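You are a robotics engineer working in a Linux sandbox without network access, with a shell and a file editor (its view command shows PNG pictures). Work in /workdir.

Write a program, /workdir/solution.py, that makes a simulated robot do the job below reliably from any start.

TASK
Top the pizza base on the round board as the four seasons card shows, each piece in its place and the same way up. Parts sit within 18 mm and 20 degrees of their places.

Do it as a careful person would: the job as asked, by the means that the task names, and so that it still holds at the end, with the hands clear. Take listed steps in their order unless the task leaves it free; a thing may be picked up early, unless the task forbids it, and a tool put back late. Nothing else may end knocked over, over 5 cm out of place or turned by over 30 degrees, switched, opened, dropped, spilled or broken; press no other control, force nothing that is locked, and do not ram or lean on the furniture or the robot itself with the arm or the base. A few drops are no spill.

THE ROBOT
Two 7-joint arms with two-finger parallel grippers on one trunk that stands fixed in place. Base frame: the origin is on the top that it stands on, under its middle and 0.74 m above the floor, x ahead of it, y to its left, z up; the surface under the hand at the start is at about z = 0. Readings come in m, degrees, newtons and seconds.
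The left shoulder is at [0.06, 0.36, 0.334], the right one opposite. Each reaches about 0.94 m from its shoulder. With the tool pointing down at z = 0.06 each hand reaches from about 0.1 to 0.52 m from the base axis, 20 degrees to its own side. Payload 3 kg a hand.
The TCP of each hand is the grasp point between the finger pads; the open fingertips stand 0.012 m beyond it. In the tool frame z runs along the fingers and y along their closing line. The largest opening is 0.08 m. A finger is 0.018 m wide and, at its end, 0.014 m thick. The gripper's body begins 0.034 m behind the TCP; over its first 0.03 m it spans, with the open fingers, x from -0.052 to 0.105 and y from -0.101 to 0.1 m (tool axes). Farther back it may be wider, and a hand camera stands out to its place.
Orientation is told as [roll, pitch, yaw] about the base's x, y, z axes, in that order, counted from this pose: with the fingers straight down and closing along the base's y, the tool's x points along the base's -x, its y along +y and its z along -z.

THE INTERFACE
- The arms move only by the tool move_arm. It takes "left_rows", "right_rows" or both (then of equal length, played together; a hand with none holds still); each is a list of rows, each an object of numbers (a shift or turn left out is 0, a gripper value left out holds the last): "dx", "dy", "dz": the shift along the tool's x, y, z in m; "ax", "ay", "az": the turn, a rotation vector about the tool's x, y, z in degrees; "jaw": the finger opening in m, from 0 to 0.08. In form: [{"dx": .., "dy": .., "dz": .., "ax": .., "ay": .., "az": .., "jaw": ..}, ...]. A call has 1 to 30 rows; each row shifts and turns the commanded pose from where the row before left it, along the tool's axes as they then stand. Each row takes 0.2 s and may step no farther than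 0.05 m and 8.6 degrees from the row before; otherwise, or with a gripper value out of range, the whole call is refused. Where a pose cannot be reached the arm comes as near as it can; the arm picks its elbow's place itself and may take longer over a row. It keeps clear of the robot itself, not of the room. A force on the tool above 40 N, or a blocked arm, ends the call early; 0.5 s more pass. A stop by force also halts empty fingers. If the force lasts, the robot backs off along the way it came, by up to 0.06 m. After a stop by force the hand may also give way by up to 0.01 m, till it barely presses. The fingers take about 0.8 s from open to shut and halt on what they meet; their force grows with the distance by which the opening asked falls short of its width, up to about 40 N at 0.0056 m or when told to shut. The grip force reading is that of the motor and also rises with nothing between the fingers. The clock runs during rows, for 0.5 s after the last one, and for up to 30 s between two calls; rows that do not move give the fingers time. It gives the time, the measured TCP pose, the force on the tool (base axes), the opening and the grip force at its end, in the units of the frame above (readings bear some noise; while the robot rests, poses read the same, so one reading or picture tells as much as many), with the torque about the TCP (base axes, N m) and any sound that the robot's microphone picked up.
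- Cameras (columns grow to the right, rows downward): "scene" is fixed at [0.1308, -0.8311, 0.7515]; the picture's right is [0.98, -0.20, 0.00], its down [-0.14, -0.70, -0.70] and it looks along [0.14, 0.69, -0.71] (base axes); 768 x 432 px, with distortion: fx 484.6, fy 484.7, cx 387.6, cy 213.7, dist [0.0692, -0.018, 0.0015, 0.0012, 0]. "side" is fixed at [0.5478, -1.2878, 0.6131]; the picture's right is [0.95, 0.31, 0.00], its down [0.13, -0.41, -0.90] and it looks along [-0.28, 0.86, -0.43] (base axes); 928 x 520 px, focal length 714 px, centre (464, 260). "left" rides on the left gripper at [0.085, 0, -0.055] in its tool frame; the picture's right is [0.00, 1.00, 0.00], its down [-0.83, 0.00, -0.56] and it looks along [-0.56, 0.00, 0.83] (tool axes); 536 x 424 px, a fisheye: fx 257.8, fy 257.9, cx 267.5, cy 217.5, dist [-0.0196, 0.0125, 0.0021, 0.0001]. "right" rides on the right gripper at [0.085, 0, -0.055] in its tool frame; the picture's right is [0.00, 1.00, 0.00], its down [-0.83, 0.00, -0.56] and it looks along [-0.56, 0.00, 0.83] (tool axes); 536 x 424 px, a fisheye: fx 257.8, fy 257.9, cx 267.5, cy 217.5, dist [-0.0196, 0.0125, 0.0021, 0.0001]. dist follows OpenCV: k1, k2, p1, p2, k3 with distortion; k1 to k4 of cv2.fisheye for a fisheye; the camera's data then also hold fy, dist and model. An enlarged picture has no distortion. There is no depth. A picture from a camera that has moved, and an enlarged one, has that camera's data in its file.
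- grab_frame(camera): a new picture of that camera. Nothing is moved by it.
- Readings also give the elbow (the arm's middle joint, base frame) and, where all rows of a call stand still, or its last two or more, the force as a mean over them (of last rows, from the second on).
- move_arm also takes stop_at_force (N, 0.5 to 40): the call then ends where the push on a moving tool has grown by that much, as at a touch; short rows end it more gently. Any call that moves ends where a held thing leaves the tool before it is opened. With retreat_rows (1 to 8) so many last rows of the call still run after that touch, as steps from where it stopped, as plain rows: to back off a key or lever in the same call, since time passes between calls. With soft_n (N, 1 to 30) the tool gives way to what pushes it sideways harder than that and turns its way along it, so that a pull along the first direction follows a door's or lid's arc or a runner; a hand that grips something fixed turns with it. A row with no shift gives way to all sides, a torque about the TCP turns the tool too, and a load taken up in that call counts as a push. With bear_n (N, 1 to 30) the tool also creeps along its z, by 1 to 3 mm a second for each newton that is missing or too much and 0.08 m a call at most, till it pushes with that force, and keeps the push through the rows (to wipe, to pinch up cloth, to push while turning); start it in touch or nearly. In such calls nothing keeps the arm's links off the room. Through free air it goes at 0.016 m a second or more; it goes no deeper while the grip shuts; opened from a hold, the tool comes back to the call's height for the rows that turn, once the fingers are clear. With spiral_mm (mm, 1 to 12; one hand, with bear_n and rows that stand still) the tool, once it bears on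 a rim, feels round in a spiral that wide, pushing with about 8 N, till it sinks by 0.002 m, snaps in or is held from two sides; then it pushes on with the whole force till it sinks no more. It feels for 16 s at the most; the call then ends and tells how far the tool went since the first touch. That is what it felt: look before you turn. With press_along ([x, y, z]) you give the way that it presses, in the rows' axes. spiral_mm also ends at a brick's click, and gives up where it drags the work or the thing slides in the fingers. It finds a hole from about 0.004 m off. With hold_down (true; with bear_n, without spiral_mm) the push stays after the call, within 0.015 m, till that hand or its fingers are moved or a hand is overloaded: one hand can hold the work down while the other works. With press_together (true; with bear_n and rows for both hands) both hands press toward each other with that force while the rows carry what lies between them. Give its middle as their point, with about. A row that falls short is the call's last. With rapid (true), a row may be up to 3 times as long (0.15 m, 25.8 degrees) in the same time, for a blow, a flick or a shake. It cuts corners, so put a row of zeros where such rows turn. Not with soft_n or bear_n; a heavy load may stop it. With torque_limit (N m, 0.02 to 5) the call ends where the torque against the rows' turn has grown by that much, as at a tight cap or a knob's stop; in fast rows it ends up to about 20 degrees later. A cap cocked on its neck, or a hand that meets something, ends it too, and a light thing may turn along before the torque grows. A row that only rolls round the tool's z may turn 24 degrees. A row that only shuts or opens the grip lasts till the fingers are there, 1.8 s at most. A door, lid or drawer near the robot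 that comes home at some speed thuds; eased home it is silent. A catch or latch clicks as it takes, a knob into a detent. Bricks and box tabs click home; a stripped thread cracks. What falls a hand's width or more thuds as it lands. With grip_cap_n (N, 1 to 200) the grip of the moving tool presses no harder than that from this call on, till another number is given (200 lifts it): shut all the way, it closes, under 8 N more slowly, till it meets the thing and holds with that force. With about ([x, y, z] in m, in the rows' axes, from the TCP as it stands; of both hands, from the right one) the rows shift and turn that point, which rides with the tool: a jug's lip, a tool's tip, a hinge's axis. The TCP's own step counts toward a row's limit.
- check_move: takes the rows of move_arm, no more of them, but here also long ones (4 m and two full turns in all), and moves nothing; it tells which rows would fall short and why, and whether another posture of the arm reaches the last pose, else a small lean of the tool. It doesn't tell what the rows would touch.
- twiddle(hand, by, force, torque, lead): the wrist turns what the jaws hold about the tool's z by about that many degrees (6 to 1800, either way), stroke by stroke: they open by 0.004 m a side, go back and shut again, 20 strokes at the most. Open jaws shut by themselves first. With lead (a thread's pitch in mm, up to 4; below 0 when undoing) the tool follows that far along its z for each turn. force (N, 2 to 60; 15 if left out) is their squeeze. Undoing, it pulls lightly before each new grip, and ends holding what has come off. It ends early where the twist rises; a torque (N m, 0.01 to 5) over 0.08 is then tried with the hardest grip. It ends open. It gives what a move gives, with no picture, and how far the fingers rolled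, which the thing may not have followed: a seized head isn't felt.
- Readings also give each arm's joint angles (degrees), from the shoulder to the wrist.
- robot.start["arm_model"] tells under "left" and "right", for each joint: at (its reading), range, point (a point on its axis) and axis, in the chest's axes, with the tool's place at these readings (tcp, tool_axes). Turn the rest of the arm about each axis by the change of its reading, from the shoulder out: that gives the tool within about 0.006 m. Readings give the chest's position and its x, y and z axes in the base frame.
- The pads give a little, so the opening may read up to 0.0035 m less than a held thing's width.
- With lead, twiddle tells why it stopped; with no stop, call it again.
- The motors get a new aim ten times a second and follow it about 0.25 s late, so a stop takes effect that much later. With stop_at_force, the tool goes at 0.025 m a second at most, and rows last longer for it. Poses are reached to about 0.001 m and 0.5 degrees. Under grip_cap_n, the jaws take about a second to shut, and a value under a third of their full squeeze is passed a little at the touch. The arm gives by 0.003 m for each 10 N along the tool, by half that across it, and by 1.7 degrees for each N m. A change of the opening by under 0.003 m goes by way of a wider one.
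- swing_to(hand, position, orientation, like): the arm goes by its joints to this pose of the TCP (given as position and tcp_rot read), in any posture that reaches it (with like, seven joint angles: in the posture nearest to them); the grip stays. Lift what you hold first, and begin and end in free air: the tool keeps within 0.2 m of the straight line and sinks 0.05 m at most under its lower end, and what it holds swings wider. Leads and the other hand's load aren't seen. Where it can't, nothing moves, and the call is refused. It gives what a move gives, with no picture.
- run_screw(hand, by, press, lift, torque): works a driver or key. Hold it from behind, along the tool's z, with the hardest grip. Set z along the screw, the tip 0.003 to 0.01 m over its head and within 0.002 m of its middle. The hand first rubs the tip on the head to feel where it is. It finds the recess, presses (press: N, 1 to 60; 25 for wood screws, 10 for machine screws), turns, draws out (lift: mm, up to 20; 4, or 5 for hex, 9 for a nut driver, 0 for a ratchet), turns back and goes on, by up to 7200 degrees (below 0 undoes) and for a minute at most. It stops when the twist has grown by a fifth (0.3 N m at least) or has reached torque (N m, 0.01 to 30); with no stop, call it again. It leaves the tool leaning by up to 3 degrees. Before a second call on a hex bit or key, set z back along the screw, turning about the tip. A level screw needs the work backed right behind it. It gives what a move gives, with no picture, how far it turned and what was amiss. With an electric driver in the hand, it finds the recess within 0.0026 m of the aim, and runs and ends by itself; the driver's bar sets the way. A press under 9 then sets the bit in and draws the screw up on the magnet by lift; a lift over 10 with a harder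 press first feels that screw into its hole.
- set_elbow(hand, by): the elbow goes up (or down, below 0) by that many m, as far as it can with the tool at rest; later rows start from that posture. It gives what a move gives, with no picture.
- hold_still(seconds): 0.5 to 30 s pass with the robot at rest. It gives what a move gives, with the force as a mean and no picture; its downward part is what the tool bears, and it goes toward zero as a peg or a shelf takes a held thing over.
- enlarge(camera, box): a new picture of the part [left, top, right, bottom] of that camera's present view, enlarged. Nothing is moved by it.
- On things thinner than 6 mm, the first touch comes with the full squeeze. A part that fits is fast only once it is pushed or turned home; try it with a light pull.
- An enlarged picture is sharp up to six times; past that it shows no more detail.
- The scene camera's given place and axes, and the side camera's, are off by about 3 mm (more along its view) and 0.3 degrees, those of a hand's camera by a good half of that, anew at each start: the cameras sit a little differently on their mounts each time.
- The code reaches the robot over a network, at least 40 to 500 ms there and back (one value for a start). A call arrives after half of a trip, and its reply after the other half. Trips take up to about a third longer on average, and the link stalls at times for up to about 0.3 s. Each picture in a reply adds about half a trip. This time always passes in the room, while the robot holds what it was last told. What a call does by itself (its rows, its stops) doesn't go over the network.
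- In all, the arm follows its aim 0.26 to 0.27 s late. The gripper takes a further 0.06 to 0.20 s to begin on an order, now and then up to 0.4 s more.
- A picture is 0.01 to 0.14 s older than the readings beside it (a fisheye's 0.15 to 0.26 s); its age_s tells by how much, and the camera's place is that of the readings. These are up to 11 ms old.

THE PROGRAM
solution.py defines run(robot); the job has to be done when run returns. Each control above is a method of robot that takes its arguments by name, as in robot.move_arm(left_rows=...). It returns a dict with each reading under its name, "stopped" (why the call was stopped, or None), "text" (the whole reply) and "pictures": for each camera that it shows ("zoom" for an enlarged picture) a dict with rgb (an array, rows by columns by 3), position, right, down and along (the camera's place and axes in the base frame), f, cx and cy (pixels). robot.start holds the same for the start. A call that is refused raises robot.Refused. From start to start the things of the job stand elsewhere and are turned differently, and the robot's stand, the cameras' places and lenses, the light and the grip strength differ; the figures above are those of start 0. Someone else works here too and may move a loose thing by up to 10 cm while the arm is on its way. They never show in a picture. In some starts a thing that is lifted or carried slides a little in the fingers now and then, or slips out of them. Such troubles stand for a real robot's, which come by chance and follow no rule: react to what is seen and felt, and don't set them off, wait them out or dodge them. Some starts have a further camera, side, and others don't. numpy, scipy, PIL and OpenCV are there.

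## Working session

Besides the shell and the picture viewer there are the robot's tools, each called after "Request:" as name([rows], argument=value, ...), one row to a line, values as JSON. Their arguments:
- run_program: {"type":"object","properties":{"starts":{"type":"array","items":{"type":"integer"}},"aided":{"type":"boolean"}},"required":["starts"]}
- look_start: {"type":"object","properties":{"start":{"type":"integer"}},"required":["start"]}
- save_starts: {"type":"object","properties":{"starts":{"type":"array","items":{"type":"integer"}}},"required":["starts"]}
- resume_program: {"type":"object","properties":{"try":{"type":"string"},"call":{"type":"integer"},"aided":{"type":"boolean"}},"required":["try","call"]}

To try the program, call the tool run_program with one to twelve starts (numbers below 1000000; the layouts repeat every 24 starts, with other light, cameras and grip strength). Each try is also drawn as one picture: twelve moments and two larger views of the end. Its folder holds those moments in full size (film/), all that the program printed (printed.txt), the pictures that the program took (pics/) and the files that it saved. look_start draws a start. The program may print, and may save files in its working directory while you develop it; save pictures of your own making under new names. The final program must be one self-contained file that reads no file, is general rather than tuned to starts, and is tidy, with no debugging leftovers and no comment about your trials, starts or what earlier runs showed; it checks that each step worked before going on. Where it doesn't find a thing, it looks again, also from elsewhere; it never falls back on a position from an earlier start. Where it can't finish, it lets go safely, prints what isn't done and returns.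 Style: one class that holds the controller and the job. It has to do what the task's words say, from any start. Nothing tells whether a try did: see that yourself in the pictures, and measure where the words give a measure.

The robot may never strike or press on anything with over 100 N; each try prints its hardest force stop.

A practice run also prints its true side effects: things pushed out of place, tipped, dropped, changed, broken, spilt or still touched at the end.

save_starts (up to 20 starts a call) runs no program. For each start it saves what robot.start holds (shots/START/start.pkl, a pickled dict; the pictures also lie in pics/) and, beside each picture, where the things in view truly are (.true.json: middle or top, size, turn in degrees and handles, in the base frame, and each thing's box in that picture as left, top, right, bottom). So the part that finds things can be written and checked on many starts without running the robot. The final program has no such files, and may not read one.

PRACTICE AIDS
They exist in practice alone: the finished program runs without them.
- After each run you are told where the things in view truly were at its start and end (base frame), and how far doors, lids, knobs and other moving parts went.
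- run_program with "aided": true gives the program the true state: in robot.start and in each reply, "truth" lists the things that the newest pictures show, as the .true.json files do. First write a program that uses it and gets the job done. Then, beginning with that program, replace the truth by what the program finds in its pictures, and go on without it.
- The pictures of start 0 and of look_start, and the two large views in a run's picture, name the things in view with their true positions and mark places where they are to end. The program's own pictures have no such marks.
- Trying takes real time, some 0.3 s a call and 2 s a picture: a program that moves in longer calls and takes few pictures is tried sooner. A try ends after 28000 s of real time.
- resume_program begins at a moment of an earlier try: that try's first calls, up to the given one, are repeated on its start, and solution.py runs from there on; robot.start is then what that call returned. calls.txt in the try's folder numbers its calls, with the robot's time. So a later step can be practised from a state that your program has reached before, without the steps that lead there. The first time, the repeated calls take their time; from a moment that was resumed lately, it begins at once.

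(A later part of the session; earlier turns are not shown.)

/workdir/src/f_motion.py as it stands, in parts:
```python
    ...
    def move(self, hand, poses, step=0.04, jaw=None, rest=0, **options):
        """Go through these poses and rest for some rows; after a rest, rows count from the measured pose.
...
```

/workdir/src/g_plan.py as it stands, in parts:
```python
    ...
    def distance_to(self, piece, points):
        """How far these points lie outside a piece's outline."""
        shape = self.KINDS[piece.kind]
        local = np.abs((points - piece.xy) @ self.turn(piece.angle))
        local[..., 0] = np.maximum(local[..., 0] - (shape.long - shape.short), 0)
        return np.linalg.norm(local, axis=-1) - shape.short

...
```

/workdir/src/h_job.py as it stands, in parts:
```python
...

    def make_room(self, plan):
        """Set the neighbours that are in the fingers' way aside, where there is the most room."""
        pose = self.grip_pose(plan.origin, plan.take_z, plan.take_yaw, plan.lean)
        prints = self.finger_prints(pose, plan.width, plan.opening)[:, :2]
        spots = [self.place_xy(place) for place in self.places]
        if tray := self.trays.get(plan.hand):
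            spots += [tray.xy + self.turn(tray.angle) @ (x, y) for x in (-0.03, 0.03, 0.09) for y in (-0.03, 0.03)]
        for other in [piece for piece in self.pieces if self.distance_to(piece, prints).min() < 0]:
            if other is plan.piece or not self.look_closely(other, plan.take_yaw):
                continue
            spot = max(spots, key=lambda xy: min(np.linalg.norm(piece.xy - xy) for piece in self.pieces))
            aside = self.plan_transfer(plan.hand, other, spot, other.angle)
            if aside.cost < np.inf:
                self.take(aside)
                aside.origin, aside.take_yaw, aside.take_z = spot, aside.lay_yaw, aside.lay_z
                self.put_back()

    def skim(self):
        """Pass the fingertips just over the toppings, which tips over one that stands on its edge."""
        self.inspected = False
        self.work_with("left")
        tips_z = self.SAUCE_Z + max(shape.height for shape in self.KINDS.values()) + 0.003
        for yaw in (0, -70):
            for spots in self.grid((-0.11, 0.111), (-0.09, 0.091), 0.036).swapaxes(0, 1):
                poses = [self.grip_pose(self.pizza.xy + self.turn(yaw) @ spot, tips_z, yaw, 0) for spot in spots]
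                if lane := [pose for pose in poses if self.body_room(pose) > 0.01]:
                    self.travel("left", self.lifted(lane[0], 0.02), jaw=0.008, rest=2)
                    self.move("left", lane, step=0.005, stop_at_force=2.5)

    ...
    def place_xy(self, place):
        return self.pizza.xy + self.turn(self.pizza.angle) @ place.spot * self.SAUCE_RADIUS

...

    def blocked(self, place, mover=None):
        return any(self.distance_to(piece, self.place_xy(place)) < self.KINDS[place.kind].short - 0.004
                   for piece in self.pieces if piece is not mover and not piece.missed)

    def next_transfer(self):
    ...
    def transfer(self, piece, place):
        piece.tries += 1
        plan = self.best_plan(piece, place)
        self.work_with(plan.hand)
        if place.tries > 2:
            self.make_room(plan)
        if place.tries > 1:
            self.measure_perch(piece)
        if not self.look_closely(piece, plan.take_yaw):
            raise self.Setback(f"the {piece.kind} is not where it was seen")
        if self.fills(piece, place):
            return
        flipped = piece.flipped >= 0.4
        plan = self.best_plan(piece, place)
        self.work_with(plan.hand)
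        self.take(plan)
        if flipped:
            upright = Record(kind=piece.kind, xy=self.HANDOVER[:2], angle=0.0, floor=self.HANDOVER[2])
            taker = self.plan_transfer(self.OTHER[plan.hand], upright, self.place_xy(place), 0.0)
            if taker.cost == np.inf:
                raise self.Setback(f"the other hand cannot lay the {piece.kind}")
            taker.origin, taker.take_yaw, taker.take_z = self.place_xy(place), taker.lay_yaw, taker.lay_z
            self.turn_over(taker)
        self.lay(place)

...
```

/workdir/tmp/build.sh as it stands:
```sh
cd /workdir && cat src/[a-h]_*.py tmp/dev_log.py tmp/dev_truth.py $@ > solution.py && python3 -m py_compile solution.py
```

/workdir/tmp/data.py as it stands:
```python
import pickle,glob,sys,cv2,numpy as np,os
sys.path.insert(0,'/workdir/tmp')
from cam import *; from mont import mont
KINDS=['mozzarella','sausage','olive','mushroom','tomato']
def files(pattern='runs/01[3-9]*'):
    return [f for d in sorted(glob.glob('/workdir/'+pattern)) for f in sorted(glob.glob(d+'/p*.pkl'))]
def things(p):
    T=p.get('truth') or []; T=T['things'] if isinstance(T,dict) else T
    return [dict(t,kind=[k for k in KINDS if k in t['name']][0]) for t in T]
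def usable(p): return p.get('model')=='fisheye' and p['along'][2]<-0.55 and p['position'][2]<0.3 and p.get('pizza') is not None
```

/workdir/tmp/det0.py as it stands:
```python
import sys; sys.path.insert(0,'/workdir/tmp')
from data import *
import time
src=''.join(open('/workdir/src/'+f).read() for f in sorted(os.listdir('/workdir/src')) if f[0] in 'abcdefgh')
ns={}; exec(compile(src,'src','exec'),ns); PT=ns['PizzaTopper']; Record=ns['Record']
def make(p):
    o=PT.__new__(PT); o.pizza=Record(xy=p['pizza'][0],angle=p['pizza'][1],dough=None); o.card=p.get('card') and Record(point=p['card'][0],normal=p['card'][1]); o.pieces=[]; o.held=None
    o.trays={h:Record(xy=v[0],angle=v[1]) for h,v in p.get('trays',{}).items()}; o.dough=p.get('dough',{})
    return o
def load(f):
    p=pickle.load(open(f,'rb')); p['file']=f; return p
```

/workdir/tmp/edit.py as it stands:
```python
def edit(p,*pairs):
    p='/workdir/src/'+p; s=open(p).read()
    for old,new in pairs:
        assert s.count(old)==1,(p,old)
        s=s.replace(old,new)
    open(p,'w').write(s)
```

Request:
resume_program(try="045_start244", call=819, aided=true)

```text
start 244: the program ran to its end; ended at 3753 s after 932 calls; force stops 0; side effects: none; picture: runs/051_start244/film.png
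truly, at the start (base frame, m): mozzarella slice middle [0.23, -0.485, 0.015], turned -90.0 degrees; sausage slice middle [0.296, -0.484, 0.014], turned -53.0 degrees; sausage slice middle [0.362, -0.484, 0.014], turned -16.0 degrees; sausage slice middle [0.428, -0.484, 0.014], turned 21.0 degrees; mozzarella slice middle [0.248, 0.099, 0.015], turned -27.0 degrees; black olive middle [0.314, 0.103, 0.017], turned 10.0 degrees; black olive middle [0.38, 0.106, 0.017], turned 47.0 degrees; black olive middle [0.446, 0.109, 0.017], turned 84.0 degrees; mozzarella slice middle [0.248, 0.035, 0.015], turned 33.0 degrees; mushroom cap middle [0.314, 0.039, 0.016], turned 70.0 degrees; mushroom cap middle [0.38, 0.042, 0.016], turned 107.0 degrees; mushroom cap middle [0.446, 0.045, 0.016], turned 144.0 degrees; mozzarella slice middle [0.233, -0.421, 0.015], turned 90.0 degrees; tomato half middle [0.299, -0.42, 0.016], turned 127.0 degrees; tomato half middle [0.365, -0.42, 0.016], turned 164.0 degrees; tomato half middle [0.431, -0.42, 0.016], turned -159.0 degrees
truly, at the end (base frame, m): mozzarella slice middle [0.368, -0.159, 0.027], turned 84.0 degrees; sausage slice middle [0.497, -0.19, 0.026], turned 171.0 degrees; sausage slice middle [0.452, -0.261, 0.025], turned -101.0 degrees; sausage slice middle [0.483, -0.233, 0.026], turned -2.0 degrees; mozzarella slice middle [0.445, -0.209, 0.027], turned -66.0 degrees; black olive middle [0.414, -0.093, 0.029], turned -76.0 degrees; black olive middle [0.453, -0.106, 0.029], turned -73.0 degrees; black olive middle [0.481, -0.138, 0.029], turned 100.0 degrees; mozzarella slice middle [0.429, -0.143, 0.027], turned 157.0 degrees; mushroom cap middle [0.329, -0.135, 0.028], turned 47.0 degrees; mushroom cap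 middle [0.359, -0.105, 0.028], turned 80.0 degrees; mushroom cap middle [0.317, -0.176, 0.028], turned 172.0 degrees; mozzarella slice middle [0.392, -0.222, 0.027], turned 81.0 degrees; tomato half middle [0.327, -0.227, 0.028], turned 124.0 degrees; tomato half middle [0.357, -0.26, 0.028], turned 5.0 degrees; tomato half middle [0.398, -0.266, 0.028], turned 132.0 degrees
Setback: the fingers met something above the mushroom.
Setback: the mozzarella slipped from the fingers.
Setback: the mozzarella is not where it was seen.
Setback: the fingers met something above the mozzarella.
Setback: the fingers did not close well on the mozzarella.
Setback: something is in the way of the mozzarella.
Setback: something is in the way of the mozzarella.
Setback: something is in the way of the mozzarella.
Setback: something is in the way of the mozzarella.
Setback: something is in the way of the mozzarella.
Setback: something is in the way of the mozzarella.
Setback: something is in the way of the mozzarella.
Setback: something is in the way of the mozzarella.
Setback: something is in the way of the mozzarella.
Setback: something is in the way of the mozzarella.
Setback: something is in the way of the mozzarella.
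Setback: something is in the way of the tomato.
Setback: something is in the way of the tomato.
Setback: the fingers did not close well on the tomato.
Setback: the fingers did not close well on the tomato.
Setback: the sausage is no longer under the hand.
Setback: something is in the way of the sausage.
Setback: something is in the way of the sausage.
Setback: something is in the way of the mozzarella.
Setback: something is in the way of the sausage.
Setback: something is in the way of the tomato.
Setback: something is in the way of the sausage.
Setback: something is in the way of the sausage.
Setback: something is in the way of the sausage.
Setback: something is in the way of the sausage.
Setback: something is in the way of the sausage.
Setback: something is in the way of the sausage.
Setback: something is in the way of the sausage.
Setback: something is in the way of the sausage.
Setback: the fingers did not close well on the tomato.
Setback: something is in the way of the sausage.
Setback: the tomato slipped from the fingers.
Setback: the tomato is no longer under the hand.
All 16 pieces lie in their places.
```

```bash
cd /workdir/tmp; python3 - <<'EOF'
from det0 import *
for d in ('045_start244','051_start244'):
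    fs=sorted(glob.glob('/workdir/runs/%s/p[0-9]*.pkl'%d)); last=None
    for f in fs:
        p=load(f)
        if p['pizza']:
            c,a=p['pizza']
            if last is None or np.linalg.norm(c-last[0])>0.005 or abs(a-last[1])>3: print(d,f[-8:],p['by'],(c*1000).round(),round(a,1)); last=(c,a)
EOF
grep -E "PERCH|PLAN|STOP|RECOVER" ../runs/051_start244/log.txt | sed -e 's/F=\[[^]]*\]//' -e 's/ q=\[[^]]*\]//' -e 's/stopped in row.*//' | cut -c1-200 | head -60
```

```text
045_start244 p001.pkl view [ 361. -180.] 0.1
045_start244 p002.pkl read_card [ 354. -184.] 0.0
045_start244 p025.pkl view [ 356. -189.] -0.1
045_start244 p032.pkl view [ 354. -181.] 0.1
045_start244 p039.pkl view [ 358. -184.] 0.2
045_start244 p047.pkl view [ 356. -189.] 0.2
045_start244 p082.pkl take [ 357. -184.] 0.3
045_start244 p165.pkl view [ 357. -189.] 0.1
045_start244 p178.pkl take [ 356. -180.] 0.5
045_start244 p188.pkl view [ 355. -185.] -0.2
045_start244 p190.pkl view [ 360. -185.] 0.2
045_start244 p197.pkl view [ 355. -181.] 0.3
045_start244 p214.pkl view [ 360. -185.] 0.1
045_start244 p221.pkl view [ 355. -181.] 0.3
045_start244 p247.pkl take [ 359. -177.] -1.0
045_start244 p262.pkl take [ 359. -183.] -1.2
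045_start244 p267.pkl view [ 355. -179.] -1.1
051_start244 p002.pkl read_card [ 355. -179.] -1.0
051_start244 p028.pkl view [ 361. -183.] -1.1
051_start244 p052.pkl view [ 403. -177.] 11.9
051_start244 p068.pkl take [ 406. -182.] 11.9
   RECOVER skim
73 move_arm move<move<skim<skim t=1841.3 left rows=30 pos=[0.353, -0.2773, 0.0535] rot=[-0.1, -0.2, 0.3]  gap=0.0069 g=0.1 {'stop_at_force': 2.5} STOP 
78 move_arm move<move<skim<skim t=1863.5 left rows=30 pos=[0.3388, -0.2032, 0.055] rot=[0.3, 0.2, 0.0]  gap=0.0069 g=0.0 {'stop_at_force': 2.5} STOP 
99 move_arm move<move<skim<skim t=1965.8 left rows=23 pos=[0.4109, -0.2689, 0.0515] rot=[0.0, -0.1, -70.1]  gap=0.0069 g=0.3 {'stop_at_force': 2.5} STOP 
   PLAN mushroom right [ 0.361 -0.103] cost 3.27 lean 0 hold 0.0055 take_yaw 72 lay_yaw 88 lay_z 0.026
117 move_arm move<move<take<take t=2018.8 right rows=10 pos=[0.3612, -0.1022, 0.0418] rot=[0.3, 0.1, 72.1]  gap=0.0461 g=0.0 {'stop_at_force': 3} STOP 
   RECOVER the fingers met something above the mushroom
   PLAN mozzarella right [ 0.366 -0.156] cost 4.61 lean 0 hold 0.006 take_yaw -32 lay_yaw 0 lay_z 0.0265
127 move_arm move<move<go<travel t=2039.9 right rows=8 pos=[0.4153, -0.1742, 0.0731] rot=[0.0, 0.2, -0.1]  gap=0.0204 g=0.0 {} STOP 
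   RECOVER the mozzarella slipped from the fingers
   PERCH mozzarella xy [ 0.412 -0.178] perch 0.0000 floor 0.0200 true ([0.41, -0.177, 0.032], 0.0255, 0)
   PLAN mozzarella right [ 0.413 -0.178] cost 3.18 lean 18 hold 0.002 take_yaw 24 lay_yaw 44 lay_z 0.0232
139 move_arm move<move<take<take t=2061.5 right rows=10 pos=[0.4127, -0.1761, 0.0392] rot=[0.2, 17.9, 24.0]  gap=0.0510 g=0.0 {'stop_at_force': 3} STOP 
146 move_arm move<move<lower<put_back t=2074.0 right rows=7 pos=[0.4137, -0.1778, 0.0396] rot=[-0.1, 18.1, 23.9]  gap=0.0315 g=2.0 {'stop_at_force': 2.5} STOP 
   PERCH mozzarella xy [ 0.453 -0.16 ] perch 0.0000 floor 0.0200 true ([0.429, -0.139, 0.027], 0.0205, 0)
   RECOVER the mozzarella is not where it was seen
   PERCH mozzarella xy [ 0.413 -0.18 ] perch 0.0000 floor 0.0255 true ([0.411, -0.179, 0.032], 0.0255, 0)
   PLAN mozzarella right [ 0.411 -0.181] cost 2.84 lean 0 hold 0.002 take_yaw 52 lay_yaw -44 lay_z 0.026
183 move_arm move<move<lower<lay t=2144.9 right rows=7 pos=[0.443, -0.2042, 0.0373] rot=[-0.1, -0.1, -43.8]  gap=0.0331 g=2.0 {'stop_at_force': 2.5} STOP 
   PLAN mozzarella left [ 0.392 -0.214] cost 5.39 lean 0 hold 0.006 take_yaw -132 lay_yaw -16 lay_z 0.0265
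   PLAN tomato right [ 0.359 -0.265] cost 7.36 lean 24 hold 0.00567 take_yaw 44 lay_yaw 0 lay_z 0.0262
213 move_arm move<move<lower<lay t=2211.2 right rows=8 pos=[0.33, -0.2229, 0.0406] rot=[-0.2, 23.6, 0.0]  gap=0.0279 g=6.0 {'stop_at_force': 2.5} STOP 
   PLAN mozzarella right [ 0.398 -0.268] cost 7.07 lean 0 hold 0.00715 take_yaw 0 lay_yaw 40 lay_z 0.0277
222 move_arm move<move<take<take t=2228.1 right rows=8 pos=[0.3985, -0.2676, 0.0432] rot=[-0.2, 0.1, 0.1]  gap=0.0507 g=0.0 {'stop_at_force': 3} STOP 
   RECOVER the fingers met something above the mozzarella
   PERCH mozzarella xy [ 0.399 -0.269] perch 0.0000 floor 0.0200 true ([0.397, -0.268, 0.027], 0.0205, 0)
   PLAN mozzarella right [ 0.396 -0.268] cost 7.25 lean 0 hold 0.00715 take_yaw -28 lay_yaw 40 lay_z 0.0277
234 move_arm move<move<take<take t=2251.8 right rows=8 pos=[0.3983, -0.2686, 0.043] rot=[-0.1, 0.1, -27.9]  gap=0.0508 g=0.0 {'stop_at_force': 3} STOP 
237 move_arm move<move<shut<take t=2258.1 right rows=1 pos=[0.3982, -0.2684, 0.0444] rot=[0.1, -0.2, -28.4]  gap=0.0205 g=0.4 {'grip_cap_n': 1} STOP 
   RECOVER the fingers did not close well on the mozzarella
   PERCH mozzarella xy [ 0.397 -0.264] perch 0.0000 floor 0.0200 true ([0.399, -0.265, 0.027], 0.0205, 0)
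   PLAN mozzarella left [ 0.397 -0.264] cost 7.56 lean 6 hold 0.00715 take_yaw 0 lay_yaw -124 lay_z 0.0277
251 move_arm move<move<take<take t=2286.1 left rows=8 pos=[0.3956, -0.2654, 0.0426] rot=[0.1, 5.8, 0.4]  gap=0.0505 g=0.3 {'stop_at_force': 3} STOP 
   RECOVER something is in the way of the mozzarella
   PERCH mozzarella xy [ 0.399 -0.265] perch 0.0000 floor 0.0200 true ([0.401, -0.266, 0.027], 0.0205, 0)
   PLAN mozzarella left [ 0.399 -0.264] cost 8.67 lean 0 hold 0.00715 take_yaw -28 lay_yaw 40 lay_z 0.0277
269 move_arm move<move<take<take t=2324.6 left rows=8 pos=[0.3986, -0.2657, 0.0419] rot=[0.0, 0.1, -28.3]  gap=0.0512 g=0.1 {'stop_at_force': 3} STOP 
   RECOVER something is in the way of the mozzarella
274 move_arm move<move<lower<put_back t=2337.1 left rows=7 pos=[0.3977, -0.2632, 0.0417] rot=[0.0, -0.1, -27.9]  gap=0.0316 g=3.7 {'stop_at_force': 2.5} STOP 
   PERCH mozzarella xy [ 0.402 -0.266] perch 0.0000 floor 0.0200 true ([0.401, -0.265, 0.027], 0.0205, 0)
   PLAN mozzarella right [ 0.401 -0.264] cost 8.46 lean 0 hold 0.00715 take_yaw 0 lay_yaw 40 lay_z 0.0277
288 move_arm move<move<take<take t=2365.7 right rows=7 pos=[0.4024, -0.2636, 0.0409] rot=[-0.2, 0.2, 0.1]  gap=0.0507 g=0.0 {'stop_at_force': 3} STOP 
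   RECOVER something is in the way of the mozzarella
293 move_arm move<move<lower<put_back t=2375.9 right rows=7 pos=[0.4022, -0.2644, 0.0412] rot=[-0.1, -0.4, 0.0]  gap=0.0323 g=2.4 {'stop_at_force': 2.5} STOP 
   PERCH mozzarella xy [ 0.403 -0.266] perch 0.0000 floor 0.0200 true ([0.4, -0.265, 0.027], 0.0205, 0)
   PLAN mozzarella right [ 0.4   -0.264] cost 10.1 lean 0 hold 0.00715 take_yaw -28 lay_yaw 40 lay_z 0.0277
306 move_arm move<move<take<take t=2400.4 right rows=8 pos=[0.4001, -0.2632, 0.0406] rot=[0.2, 0.1, -28.1]  gap=0.0509 g=0.1 {'stop_at_force': 3} STOP 
   RECOVER something is in the way of the mozzarella
   PERCH mozzarella xy [ 0.402 -0.266] perch 0.0000 floor 0.0200 true ([0.4, -0.265, 0.027], 0.0205, 0)
   PLAN mozzarella left [ 0.401 -0.265] cost 10.2 lean 12 hold 0.00715 take_yaw 8 lay_yaw -124 lay_z 0.0277
   RECOVER something is in the way of the mozzarella
330 move_arm move<move<lower<put_back t=2457.7 left rows=7 pos=[0.4004, -0.2667, 0.0438] rot=[-0.1, 11.9, 8.0]  gap=0.0323 g=2.4 {'stop_at_force': 2.5} STOP 
   PERCH mozzarella xy [ 0.4   -0.264] perch 0.0000 floor 0.0200 true ([0.402, -0.266, 0.028], 0.0215, 7)
   PLAN mozzarella left [ 0.401 -0.265] cost 11.6 lean 18 hold 0.00715 take_yaw -28 lay_yaw -152 lay_z 0.0277
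345 move_arm move<move<take<take t=2487.5 left rows=8 pos=[0.4012, -0.2656, 0.0431] rot=[0.0, 18.1, -28.1]  gap=0.0512 g=0.1 {'stop_at_force': 3} STOP 
   RECOVER something is in the way of the mozzarella
350 move_arm move<move<lower<put_back t=2502.7 left rows=8 pos=[0.4016, -0.2644, 0.0428] rot=[-0.1, 18.1, -28.0]  gap=0.0323 g=1.4 {'stop_at_force': 2.5} STOP 
   PERCH mozzarella xy [ 0.4   -0.263] perch 0.0000 floor 0.0200 true ([0.402, -0.265, 0.028], 0.0215, 7)
   PLAN mozzarella right [ 0.403 -0.264] cost 11.1 lean 0 hold 0.00715 take_yaw 0 lay_yaw 68 lay_z 0.0277
   RECOVER something is in the way of the mozzarella
```

View /workdir/runs/051_start244/film.png

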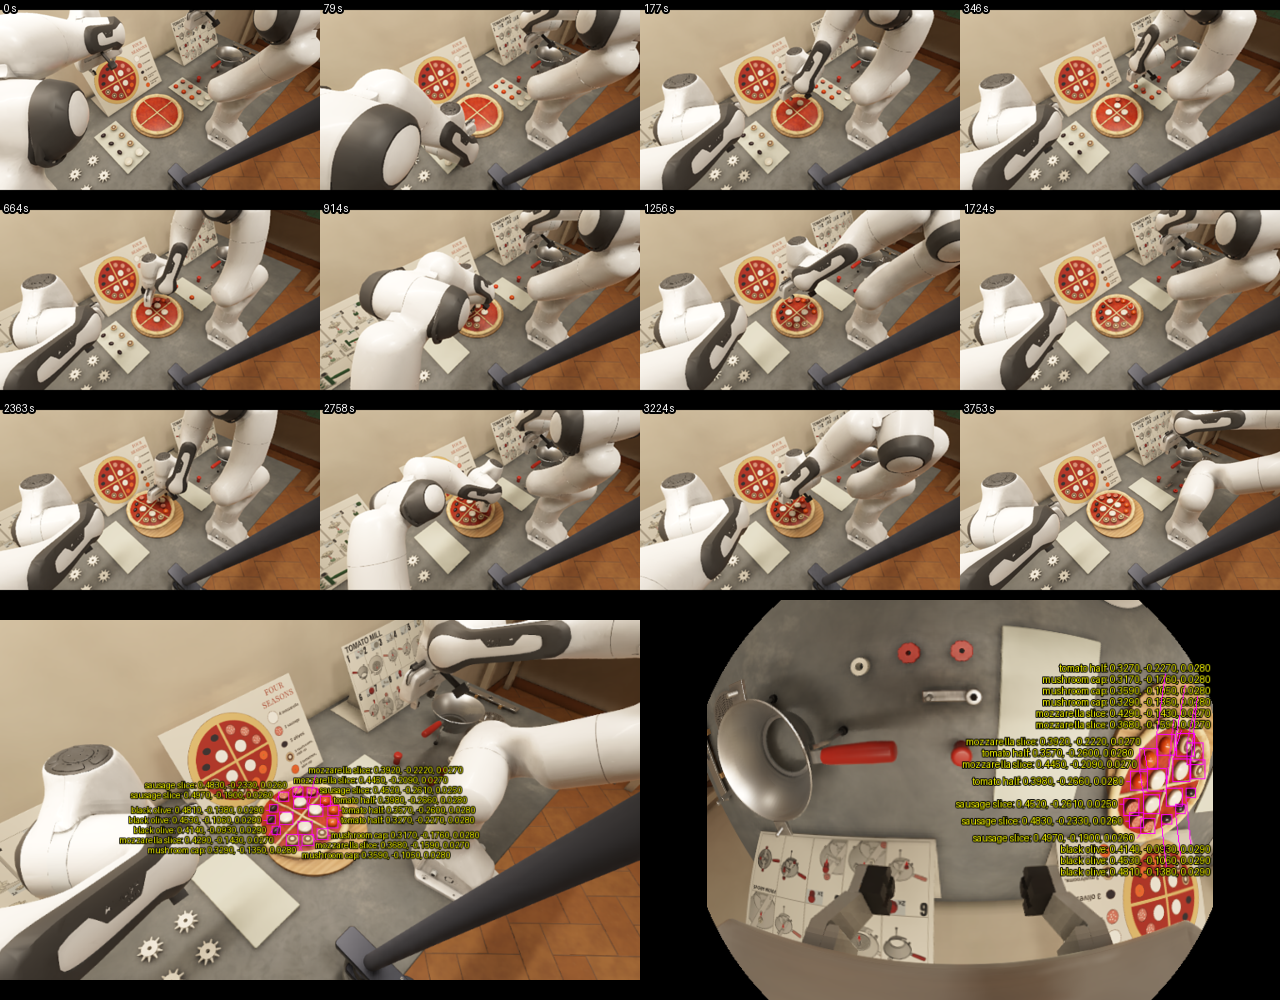

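```bash
cd /workdir/tmp; grep -E "skim<skim.*stop_at_force" ../runs/051_start244/log.txt | sed -e 's/ q=\[[^]]*\]//' -e 's/move_arm move<move<skim<skim//' -e 's/rot=\[[^]]*\]//' -e "s/gap=.*2.5}//" -e 's/(left hand).*//' | cut -c1-160; python3 - <<'EOF'
from det0 import *
for n in (50,52,100,110,120):
    p=load('/workdir/runs/051_start244/p%03d.pkl'%n)
    print(n,p['by'],' '.join('%s(%.0f,%.0f,%.0f%s)'%(t['kind'][:4],*np.array(t['centre'])*1000,' t%d'%t['tilt'] if t['tilt']>10 else '') for t in things(p)))
EOF
```

```text
73  t=1841.3 left rows=30 pos=[0.353, -0.2773, 0.0535]  F=[0.3, -1.0, -0.2]  STOP stopped in row 30 
75  t=1850.0 left rows=30 pos=[0.3666, -0.2407, 0.0529]  F=[0.3, 0.6, -0.4] 
76  t=1855.1 left rows=22 pos=[0.467, -0.2391, 0.0532]  F=[-0.7, -0.4, -0.6] 
78  t=1863.5 left rows=30 pos=[0.3388, -0.2032, 0.055]  F=[-0.7, -0.4, 0.1]  STOP stopped in row 26 
80  t=1872.3 left rows=30 pos=[0.3637, -0.1676, 0.0497]  F=[-0.4, 0.1, -0.3] 
81  t=1877.6 left rows=23 pos=[0.4678, -0.168, 0.0504]  F=[-0.5, 0.9, 0.9] 
83  t=1886.8 left rows=30 pos=[0.3726, -0.1328, 0.0576]  F=[0.5, 0.9, 0.0] 
84  t=1891.8 left rows=21 pos=[0.4675, -0.1325, 0.0579]  F=[-0.1, 0.8, 0.1] 
86  t=1901.1 left rows=30 pos=[0.3586, -0.0939, 0.0531]  F=[-0.2, 0.4, -0.5] 
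87  t=1906.6 left rows=24 pos=[0.465, -0.0939, 0.0524]  F=[0.2, 0.2, -0.1] 
89  t=1916.7 left rows=30 pos=[0.2761, -0.2192, 0.053]  F=[0.0, -0.6, 0.6] 
90  t=1922.1 left rows=23 pos=[0.3115, -0.3159, 0.0533]  F=[0.2, -0.2, -0.8] 
92  t=1931.3 left rows=30 pos=[0.3118, -0.209, 0.052]  F=[-0.2, -0.4, 1.2] 
93  t=1936.7 left rows=23 pos=[0.3472, -0.305, 0.0521]  F=[0.7, 0.1, -1.0] 
95  t=1946.0 left rows=30 pos=[0.3404, -0.197, 0.0514]  F=[0.1, 0.0, 0.7] 
96  t=1951.3 left rows=23 pos=[0.3765, -0.2943, 0.0514]  F=[-0.5, -0.5, 0.3] 
98  t=1960.7 left rows=30 pos=[0.3781, -0.1842, 0.0505]  F=[-0.1, 0.7, -0.7] 
99  t=1965.8 left rows=23 pos=[0.4109, -0.2689, 0.0515]  F=[0.3, 0.1, 0.2]  STOP stopped in row 22 
101  t=1975.1 left rows=30 pos=[0.4134, -0.1765, 0.0568]  F=[-0.3, 0.8, 0.0] 
102  t=1980.3 left rows=22 pos=[0.4474, -0.2698, 0.0553]  F=[-0.2, 0.1, -0.8] 
104  t=1989.5 left rows=30 pos=[0.4414, -0.1583, 0.0526]  F=[-0.6, 0.1, -0.5] 
105  t=1991.7 left rows=7 pos=[0.4525, -0.1882, 0.0522]  F=[0.3, -0.1, 0.7] 
50 view mozz(391,-215,27) saus(496,-187,26 t180) saus(365,-237,25 t180) saus(481,-230,26) mozz(411,-179,32) oliv(413,-89,29) oliv(453,-103,29) oliv(480,-135,29 t108) mozz(429,-139,27) mush(329,-130,28) mush(358,-101,28) mush(316,-172,28) mozz(396,-268,27) toma(357,-265,28) toma(463,-254,28) toma(435,-254,32 t14)
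52 view mozz(391,-215,27) saus(496,-187,26 t180) saus(365,-237,25 t180) saus(481,-230,26) mozz(411,-179,32) oliv(413,-89,29) oliv(453,-103,29) oliv(480,-135,29 t108) mozz(429,-139,27) mush(329,-130,28) mush(358,-101,28) mush(316,-172,28) mozz(396,-268,27) toma(357,-265,28) toma(463,-254,28) toma(435,-254,32 t14)
100 take mozz(368,-157,27) saus(497,-189,26 t180) saus(365,-239,25 t180) saus(481,-232,26) mozz(444,-207,27) oliv(414,-92,29) oliv(453,-105,29) oliv(480,-137,29 t108) mozz(429,-141,27) mush(329,-133,28) mush(359,-103,28) mush(316,-174,28) mozz(400,-265,27) toma(329,-225,28) toma(463,-256,28) toma(435,-256,32 t14)
110 view mozz(368,-157,27) saus(497,-189,26 t180) saus(365,-239,25 t180) saus(481,-232,26) mozz(444,-207,27) oliv(414,-92,29) oliv(453,-105,29) oliv(480,-137,29 t108) mozz(429,-141,27) mush(329,-133,28) mush(359,-103,28) mush(317,-174,28) mozz(402,-266,28) toma(329,-225,28) toma(464,-256,28) toma(436,-256,32 t14)
120 view mozz(368,-157,27) saus(497,-189,26 t180) saus(366,-240,25 t180) saus(482,-232,26) mozz(445,-207,27) oliv(414,-92,29) oliv(453,-105,29) oliv(481,-137,29 t108) mozz(430,-141,27) mush(329,-133,28) mush(359,-103,28) mush(317,-174,28) mozz(413,-160,60) toma(329,-225,28) toma(464,-256,28) toma(436,-256,32 t14)
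```

```bash
cd /workdir/tmp; head -3 ../runs/046_start243/calls.txt | cut -c1-200; grep -c . ../runs/046_start243/calls.txt; python3 - <<'EOF'
from det0 import *
ims=[]
for n in (5,8,12):
    p=load('/workdir/runs/051_start244/p%03d.pkl'%n); ims.append(p['rgb'])
    print(n,p['by'],' '.join('%s(%.0f,%.0f,%.0f%s)'%(t['kind'][:4],*np.array(t['centre'])*1000,' t%d'%t['tilt'] if t['tilt']>10 else '') for t in things(p)))
import cv2
cv2.imwrite('/workdir/tmp/v.png',np.hstack(ims)[...,::-1])
EOF
grep -A1 "picture [58]$" ../runs/051_start244/log.txt | cut -c1-400
```

```text
1 1.9 s move_arm
2 4.9 s move_arm
3 5.1 s grab_frame
624
5 view mozz(328,-210,27) saus(444,-209,26 t180) saus(293,-209,34 t90) saus(420,-247,26) mozz(324,-147,27) oliv(385,-95,29) oliv(421,-117,29) oliv(440,-154,29 t108) mozz(389,-147,27) mush(294,-116,28) mush(329,-94,28) mush(272,-153,28) mozz(329,-265,27) toma(292,-250,28) toma(390,-266,28) toma(328,-262,41)
8 view mozz(328,-210,27) saus(444,-209,26 t180) saus(293,-209,34 t90) saus(420,-247,26) mozz(324,-147,27) oliv(385,-95,29) oliv(421,-117,29) oliv(440,-154,29 t108) mozz(389,-147,27) mush(294,-116,28) mush(329,-94,28) mush(272,-153,28) mozz(329,-265,27) toma(292,-250,28) toma(390,-266,28) toma(328,-262,41)
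12 view mozz(328,-210,27) saus(444,-209,26 t180) saus(293,-209,34 t90) saus(420,-247,26) mozz(324,-147,27) oliv(385,-95,29) oliv(421,-117,29) oliv(440,-154,29 t108) mozz(389,-147,27) mush(294,-116,28) mush(329,-94,28) mush(272,-153,28) mozz(329,-265,27) toma(292,-250,28) toma(390,-266,28) toma(328,-262,41)
   picture 5
12 move_arm move<move<go<travel t=1718.3 left rows=5 pos=[0.2743, 0.0805, 0.199] rot=[-0.1, 0.0, -0.1] F=[-0.2, 0.5, -1.0] gap=0.0607 g=0.1 q=[40, -22, 14, 163, 8, 38, 47] {}
--
   picture 8
19 move_arm move<move<go<travel t=1733.8 right rows=4 pos=[0.3089, -0.4418, 0.1991] rot=[0.0, 9.9, -0.1] F=[-1.1, 0.8, -0.4] gap=0.0601 g=0.1 q=[-29, -36, 15, 172, 7, 53, -22] {}
```

View /workdir/tmp/v.png

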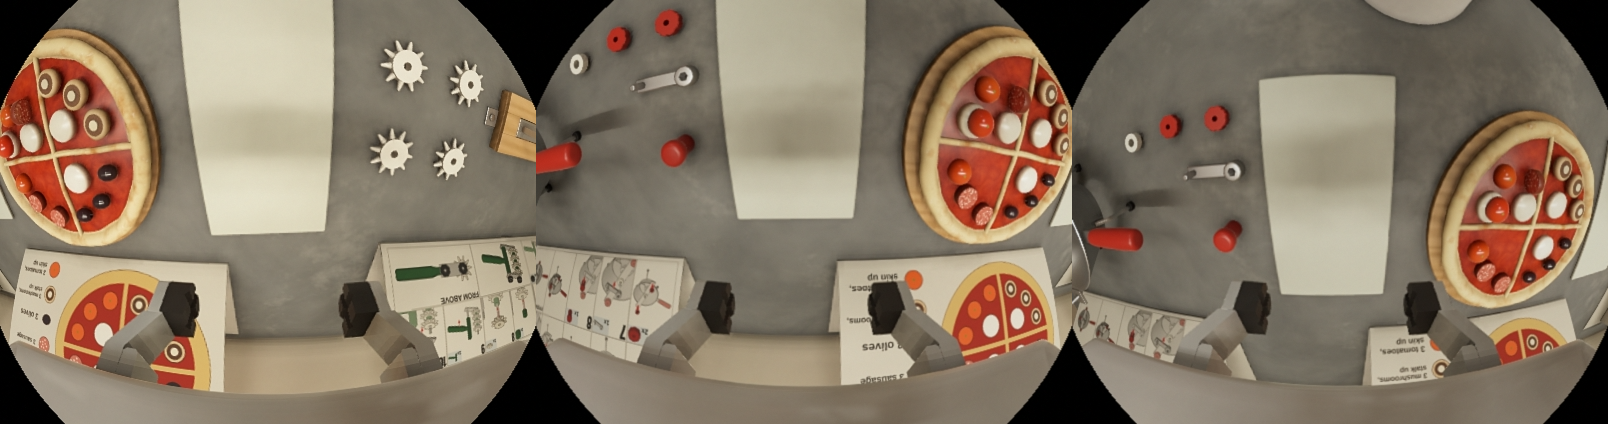

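```bash
cd /workdir/tmp; python3 - <<'EOF'
from edit import edit
edit('h_job.py',
("""self.KINDS.values()) + 0.003
""","""self.KINDS.values()) + 0.005
"""),
("""self.move("left", lane, step=0.005, stop_at_force=2.5)""","""self.move("left", lane, step=0.005, stop_at_force=0.7)"""),
("""    def make_room(self, plan):
        \"\"\"Set the neighbours that are in the fingers' way aside, where there is the most room.\"\"\"
""","""    def make_room(self, plan, place):
        \"\"\"Set aside what lies in the fingers' way or on the place, to where there is the most room.\"\"\"
"""),
("""        spots = [self.place_xy(place) for place in self.places]
""","""        spots = [self.place_xy(other) for other in self.places if other is not place]
"""),
("""        for other in [piece for piece in self.pieces if self.distance_to(piece, prints).min() < 0]:
""","""        for other in [p for p in self.pieces if self.distance_to(p, prints).min() < 0 or self.blocks(p, place)]:
"""),
("""    def blocked(self, place, mover=None):
        return any(self.distance_to(piece, self.place_xy(place)) < self.KINDS[place.kind].short - 0.004
                   for piece in self.pieces if piece is not mover and not piece.missed)
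""","""    def blocks(self, piece, place):
        return not piece.missed and self.distance_to(piece, self.place_xy(place)) < self.KINDS[place.kind].short - 0.004

    def blocked(self, place, mover=None):
        return any(self.blocks(piece, place) for piece in self.pieces if piece is not mover)
"""),
("""        if place.tries > 2:
            self.make_room(plan)
""","""        if place.tries > 2 or self.blocked(place, piece):
            self.make_room(plan, place)
"""))
EOF
cd ..; sh tmp/build.sh; grep -n "skim" runs/046_start243/log.txt | head -3 | cut -c1-100; wc -l runs/046_start243/log.txt; grep -c "move_arm\|grab_frame" runs/046_start243/log.txt
```

```text
173:   RECOVER skim
178:74 move_arm move<move<skim<skim t=1004.9 left rows=30 pos=[0.2478, -0.2785, 0.0674] rot=[0.1, -0
179:   RESID left skim ok=0 rest=0 d=[-216.0, 0.7, 14.4] r=[0.1, -0.2, 0.0]
416 runs/046_start243/log.txt
180
```

Request:
resume_program(try="045_start244", call=819, aided=true)

```text
start 244: the program ran to its end; ended at 2899 s after 554 calls; force stops 0; side effects: none; picture: runs/052_start244/film.png
truly, at the start (base frame, m): mozzarella slice middle [0.23, -0.485, 0.015], turned -90.0 degrees; sausage slice middle [0.296, -0.484, 0.014], turned -53.0 degrees; sausage slice middle [0.362, -0.484, 0.014], turned -16.0 degrees; sausage slice middle [0.428, -0.484, 0.014], turned 21.0 degrees; mozzarella slice middle [0.248, 0.099, 0.015], turned -27.0 degrees; black olive middle [0.314, 0.103, 0.017], turned 10.0 degrees; black olive middle [0.38, 0.106, 0.017], turned 47.0 degrees; black olive middle [0.446, 0.109, 0.017], turned 84.0 degrees; mozzarella slice middle [0.248, 0.035, 0.015], turned 33.0 degrees; mushroom cap middle [0.314, 0.039, 0.016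], turned 70.0 degrees; mushroom cap middle [0.38, 0.042, 0.016], turned 107.0 degrees; mushroom cap middle [0.446, 0.045, 0.016], turned 144.0 degrees; mozzarella slice middle [0.233, -0.421, 0.015], turned 90.0 degrees; tomato half middle [0.299, -0.42, 0.016], turned 127.0 degrees; tomato half middle [0.365, -0.42, 0.016], turned 164.0 degrees; tomato half middle [0.431, -0.42, 0.016], turned -159.0 degrees
truly, at the end (base frame, m): mozzarella slice middle [0.324, -0.221, 0.027], turned -62.0 degrees; sausage slice middle [0.443, -0.217, 0.026], turned 158.0 degrees; sausage slice middle [0.381, -0.28, 0.025], turned 11.0 degrees; sausage slice middle [0.419, -0.255, 0.026], turned -16.0 degrees; mozzarella slice middle [0.323, -0.154, 0.027], turned -10.0 degrees; black olive middle [0.385, -0.103, 0.029], turned -90.0 degrees; black olive middle [0.42, -0.125, 0.029], turned -86.0 degrees; black olive middle [0.439, -0.162, 0.029], turned 87.0 degrees; mozzarella slice middle [0.389, -0.155, 0.027], turned 144.0 degrees; mushroom cap middle [0.293, -0.124, 0.028], turned 33.0 degrees; mushroom cap middle [0.329, -0.101, 0.028], turned 67.0 degrees; mushroom cap middle [0.271, -0.161, 0.028], turned 158.0 degrees; mozzarella slice middle [0.324, -0.282, 0.027], turned 131.0 degrees; tomato half middle [0.291, -0.258, 0.028], turned 158.0 degrees; tomato half middle [0.439, 0.106, 0.016], turned 57.0 degrees; tomato half middle [0.272, -0.21, 0.028], turned 85.0 degrees
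Setback: something is in the way of the mozzarella.
Setback: the mozzarella is not where it was seen.
Setback: the mozzarella is not where it was seen.
Setback: the mozzarella is not where it was seen.
Setback: the mozzarella is no longer under the hand.
Setback: the tomato is no longer under the hand.
Setback: something is in the way of the tomato.
Setback: the fingers did not close well on the tomato.
Setback: the fingers did not close well on the tomato.
Setback: the fingers met something above the mozzarella.
Setback: the fingers met something above the mozzarella.
Setback: the fingers did not close well on the mozzarella.
Setback: the fingers met something above the mozzarella.
Setback: the fingers did not close well on the mozzarella.
Setback: the fingers did not close well on the mozzarella.
Setback: the fingers met something above the mozzarella.
Setback: the fingers met something above the mozzarella.
Setback: something is in the way of the tomato.
Setback: the fingers did not close well on the mozzarella.
Setback: the fingers did not close well on the mozzarella.
Setback: the fingers met something above the mozzarella.
Setback: the fingers met something above the mozzarella.
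Setback: the fingers met something above the mozzarella.
Setback: the fingers met something above the mozzarella.
Not done: places still lack mozzarella, tomato.
```

```bash
cd /workdir/tmp; grep -E "skim<skim.*stop_at_force" ../runs/052_start244/log.txt | sed -e 's/ q=\[[^]]*\]//' -e 's/move_arm move<move<skim<skim//' -e 's/rot=\[[^]]*\]//' -e "s/gap=.*0.7}//" -e 's/(left hand).*//' | cut -c1-130 | head -16; grep -E "PERCH|PLAN|RECOVER|take<.*STOP|shut" ../runs/052_start244/log.txt | sed -e 's/F=\[[^]]*\]//' -e 's/ q=\[[^]]*\]//' -e 's/stopped in row.*//' -e 's/move_arm move<move<//' -e "s/{.*}//" | cut -c1-170 | sed -n 8,75p
```

```text
73  t=1836.8 left rows=30 pos=[0.3099, -0.277, 0.0541]  F=[0.2, 0.3, -0.6]  STOP stopped in row 21 
75  t=1843.5 left rows=30 pos=[0.3187, -0.2398, 0.056]  F=[-0.2, 0.2, -0.2]  STOP stopped in row 21 
77  t=1848.8 left rows=30 pos=[0.2835, -0.2005, 0.0545]  F=[-0.3, -0.1, 0.6]  STOP stopped in row 14 
79  t=1857.4 left rows=30 pos=[0.3674, -0.1686, 0.0555]  F=[0.6, -0.4, -0.8] 
80  t=1862.5 left rows=22 pos=[0.4654, -0.1671, 0.0568]  F=[-0.1, 1.2, -0.1] 
82  t=1871.8 left rows=30 pos=[0.3664, -0.1323, 0.057]  F=[-0.4, -0.5, 0.9] 
83  t=1877.0 left rows=22 pos=[0.4662, -0.1335, 0.0569]  F=[0.0, -0.8, -0.3] 
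85  t=1886.3 left rows=30 pos=[0.3663, -0.0985, 0.0588]  F=[0.4, 0.0, -0.4] 
86  t=1891.5 left rows=22 pos=[0.4666, -0.0987, 0.0592]  F=[-0.5, 0.2, 0.0] 
88  t=1901.5 left rows=30 pos=[0.2777, -0.2211, 0.0547]  F=[-0.6, 0.2, 0.2] 
89  t=1907.0 left rows=23 pos=[0.3121, -0.3183, 0.0536]  F=[-0.2, -0.1, -0.3] 
91  t=1916.2 left rows=30 pos=[0.3042, -0.188, 0.055]  F=[1.0, 0.4, 0.5]  STOP stopped in row 28 
93  t=1924.9 left rows=30 pos=[0.3446, -0.1978, 0.0548]  F=[1.1, -0.3, 0.7] 
94  t=1928.1 left rows=22 pos=[0.3605, -0.2427, 0.0556]  F=[-0.9, -0.4, 0.2]  STOP stopped in row 12 
96  t=1937.3 left rows=30 pos=[0.3814, -0.1848, 0.0551]  F=[-0.2, -0.3, 0.4] 
97  t=1942.4 left rows=22 pos=[0.4157, -0.2775, 0.0563]  F=[0.4, 0.1, -0.5] 
   PERCH mozzarella xy [ 0.33  -0.265] perch 0.0000 floor 0.0200 true ([0.331, -0.265, 0.027], 0.0205, 0)
   RECOVER the mozzarella is not where it was seen
   PERCH mozzarella xy [ 0.329 -0.264] perch 0.0000 floor 0.0200 true ([0.331, -0.265, 0.027], 0.0205, 0)
   RECOVER the mozzarella is not where it was seen
   PERCH mozzarella xy [ 0.33  -0.265] perch 0.0000 floor 0.0200 true ([0.331, -0.265, 0.027], 0.0205, 0)
   PLAN mozzarella left [ 0.331 -0.264] cost 7.32 lean 6 hold 0.00715 take_yaw -44 lay_yaw -44 lay_z 0.0277
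   RECOVER the mozzarella is no longer under the hand
   PLAN tomato left [ 0.352 -0.278] cost 8.77 lean 0 hold 0.00935 take_yaw -28 lay_yaw -8 lay_z 0.0299
   RECOVER the tomato is no longer under the hand
   PERCH tomato xy [ 0.348 -0.273] perch 0.0325 floor 0.0200 true ([0.352, -0.276, 0.039], 0.0305, 25)
   PLAN tomato left [ 0.348 -0.273] cost 5.5 lean 0 hold 0.003 take_yaw -36 lay_yaw -8 lay_z 0.026
270 shut<take t=2304.8 left rows=1 pos=[0.3468, -0.2718, 0.048] rot=[-0.1, -0.1, -36.1]  gap=0.0279 g=5.8 
   RESID left shut ok=1 rest=0 d=[-0.8, 1.0, 0.5] r=[-0.1, -0.0, -0.1]
   RECOVER something is in the way of the tomato
   PERCH tomato xy [ 0.366 -0.278] perch 0.0000 floor 0.0200 true ([0.368, -0.28, 0.032], 0.0235, 16)
   PLAN tomato left [ 0.367 -0.279] cost 8.52 lean 18 hold 0.00935 take_yaw 4 lay_yaw -132 lay_z 0.0299
289 take<take t=2340.3 left rows=9 pos=[0.3685, -0.2795, 0.0454] rot=[0.0, 18.1, 4.1]  gap=0.0442 g=0.1  STOP 
290 shut<take t=2342.7 left rows=1 pos=[0.3688, -0.2797, 0.046] rot=[0.0, 18.1, 4.1]  gap=0.0253 g=9.0 
   RESID left shut ok=1 rest=0 d=[0.3, -0.2, 0.6] r=[0.0, 0.0, 0.0]
   PLAN tomato left [ 0.393 -0.262] cost 4.6 lean 0 hold 0.00935 take_yaw 0 lay_yaw 0 lay_z 0.0179
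303 take<take t=2372.4 left rows=10 pos=[0.3931, -0.2615, 0.0417] rot=[0.1, 0.0, -0.1]  gap=0.0440 g=0.1  STOP 
304 shut<take t=2374.9 left rows=1 pos=[0.3938, -0.2622, 0.0446] rot=[-0.2, -0.2, 0.0]  gap=0.0217 g=8.4 
   RESID left shut ok=1 rest=0 d=[0.7, -0.7, 2.9] r=[-0.3, -0.2, 0.1]
   RECOVER the fingers did not close well on the tomato
   PLAN tomato left [ 0.394 -0.26 ] cost 5.22 lean 0 hold 0.00935 take_yaw 28 lay_yaw 0 lay_z 0.0179
320 shut<take t=2412.4 left rows=1 pos=[0.3934, -0.2609, 0.0455] rot=[0.2, -0.2, 28.2]  gap=0.0197 g=7.4 
   RESID left shut ok=1 rest=0 d=[-0.6, -1.2, 4.2] r=[0.3, -0.1, 0.2]
   RECOVER the fingers did not close well on the tomato
   PLAN tomato left [ 0.394 -0.259] cost 5.53 lean 0 hold 0.00935 take_yaw -136 lay_yaw 0 lay_z 0.0179
336 shut<take t=2446.2 left rows=1 pos=[0.3949, -0.2598, 0.0417] rot=[-0.2, -0.1, -136.1]  gap=0.0265 g=5.6 
   RESID left shut ok=1 rest=0 d=[0.9, -0.7, 0.3] r=[0.1, 0.2, -0.1]
   PERCH sausage xy [ 0.339 -0.244] perch 0.0000 floor 0.0200 true ([0.341, -0.248, 0.032], 0.026, 147)
   PLAN sausage left [ 0.344 -0.244] cost 9.53 lean 0 hold 0.006 take_yaw -116 lay_yaw -108 lay_z 0.0276
351 take<take t=2480.4 left rows=8 pos=[0.3437, -0.2453, 0.0375] rot=[0.0, 0.0, -115.9]  gap=0.0443 g=0.1  STOP 
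352 shut<take t=2483.1 left rows=1 pos=[0.3437, -0.2453, 0.0374] rot=[0.0, 0.0, -115.9]  gap=0.0286 g=4.8 
   RESID left shut ok=1 rest=0 d=[0.0, 0.0, -0.1] r=[0.0, 0.0, 0.0]
   PERCH olive xy [ 0.421 -0.116] perch 0.0000 floor 0.0200 true ([0.423, -0.116, 0.029], 0.02, 0)
   PLAN mozzarella left [ 0.33  -0.274] cost 4.6 lean 0 hold 0.00715 take_yaw 0 lay_yaw 0 lay_z 0.0157
371 take<take t=2519.9 left rows=9 pos=[0.3304, -0.274, 0.0432] rot=[-0.1, 0.1, 0.1]  gap=0.0506 g=0.1  STOP 
   RECOVER the fingers met something above the mozzarella
   PERCH mozzarella xy [ 0.34  -0.212] perch 0.0000 floor 0.0200 true ([0.338, -0.211, 0.027], 0.0205, 0)
   PLAN mozzarella right [ 0.339 -0.212] cost 4.69 lean 0 hold 0.006 take_yaw 32 lay_yaw 12 lay_z 0.0265
385 shut<take t=2550.6 right rows=1 pos=[0.338, -0.2134, 0.0392] rot=[0.2, 0.0, 31.9]  gap=0.0337 g=2.6 
   RESID right shut ok=1 rest=0 d=[-0.6, -1.4, 1.2] r=[0.2, 0.1, -0.1]
   PLAN mozzarella left [ 0.331 -0.275] cost 6.29 lean 0 hold 0.00715 take_yaw -28 lay_yaw 0 lay_z 0.0157
399 take<take t=2578.7 left rows=9 pos=[0.3306, -0.2735, 0.0432] rot=[-0.3, -0.1, -28.1]  gap=0.0505 g=0.1  STOP 
   RECOVER the fingers met something above the mozzarella
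   PLAN mozzarella left [ 0.331 -0.274] cost 6.97 lean 6 hold 0.00715 take_yaw -56 lay_yaw 0 lay_z 0.0157
407 take<take t=2593.9 left rows=8 pos=[0.33, -0.273, 0.044] rot=[-0.1, 5.9, -55.7]  gap=0.0506 g=0.0  STOP 
408 shut<take t=2597.8 left rows=1 pos=[0.33, -0.2732, 0.0445] rot=[0.0, 5.8, -55.7]  gap=0.0000 g=11.4 
   RESID left shut ok=1 rest=0 d=[0.0, -0.2, 0.5] r=[-0.0, -0.1, -0.0]
   RECOVER the fingers did not close well on the mozzarella
   PLAN mozzarella left [ 0.327 -0.276] cost 6.29 lean 0 hold 0.00715 take_yaw -28 lay_yaw 0 lay_z 0.0157
417 take<take t=2615.1 left rows=8 pos=[0.3272, -0.2754, 0.0432] rot=[0.0, -0.1, -28.0]  gap=0.0514 g=0.1  STOP 
   RECOVER the fingers met something above the mozzarella
   PLAN mozzarella left [ 0.327 -0.276] cost 6.47 lean 0 hold 0.00715 take_yaw -56 lay_yaw 0 lay_z 0.0157
427 take<take t=2635.9 left rows=8 pos=[0.327, -0.2751, 0.0431] rot=[-0.4, -0.1, -56.0]  gap=0.0513 g=0.0  STOP 
428 shut<take t=2638.5 left rows=1 pos=[0.3271, -0.275, 0.0437] rot=[-0.3, -0.2, -55.9]  gap=0.0245 g=0.3 
   RESID left shut ok=1 rest=0 d=[0.1, 0.1, 0.6] r=[-0.0, -0.1, 0.1]
   RECOVER the fingers did not close well on the mozzarella
   PLAN mozzarella left [ 0.323 -0.278] cost 7.76 lean 0 hold 0.00715 take_yaw -84 lay_yaw 0 lay_z 0.0157
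437 take<take t=2655.9 left rows=8 pos=[0.3224, -0.2781, 0.043] rot=[0.1, 0.0, -84.2]  gap=0.0507 g=0.0  STOP 
438 shut<take t=2660.4 left rows=1 pos=[0.3233, -0.2777, 0.0436] rot=[0.0, 0.0, -84.3]  gap=0.0000 g=6.8 
   RESID left shut ok=1 rest=0 d=[0.9, 0.4, 0.6] r=[-0.0, 0.1, -0.1]
   RECOVER the fingers did not close well on the mozzarella
   PLAN mozzarella left [ 0.319 -0.279] cost 6.47 lean 0 hold 0.00715 take_yaw -56 lay_yaw 0 lay_z 0.0157
447 take<take t=2679.2 left rows=8 pos=[0.3193, -0.2788, 0.0432] rot=[-0.1, 0.0, -55.8]  gap=0.0514 g=0.1  STOP 
   RECOVER the fingers met something above the mozzarella
```

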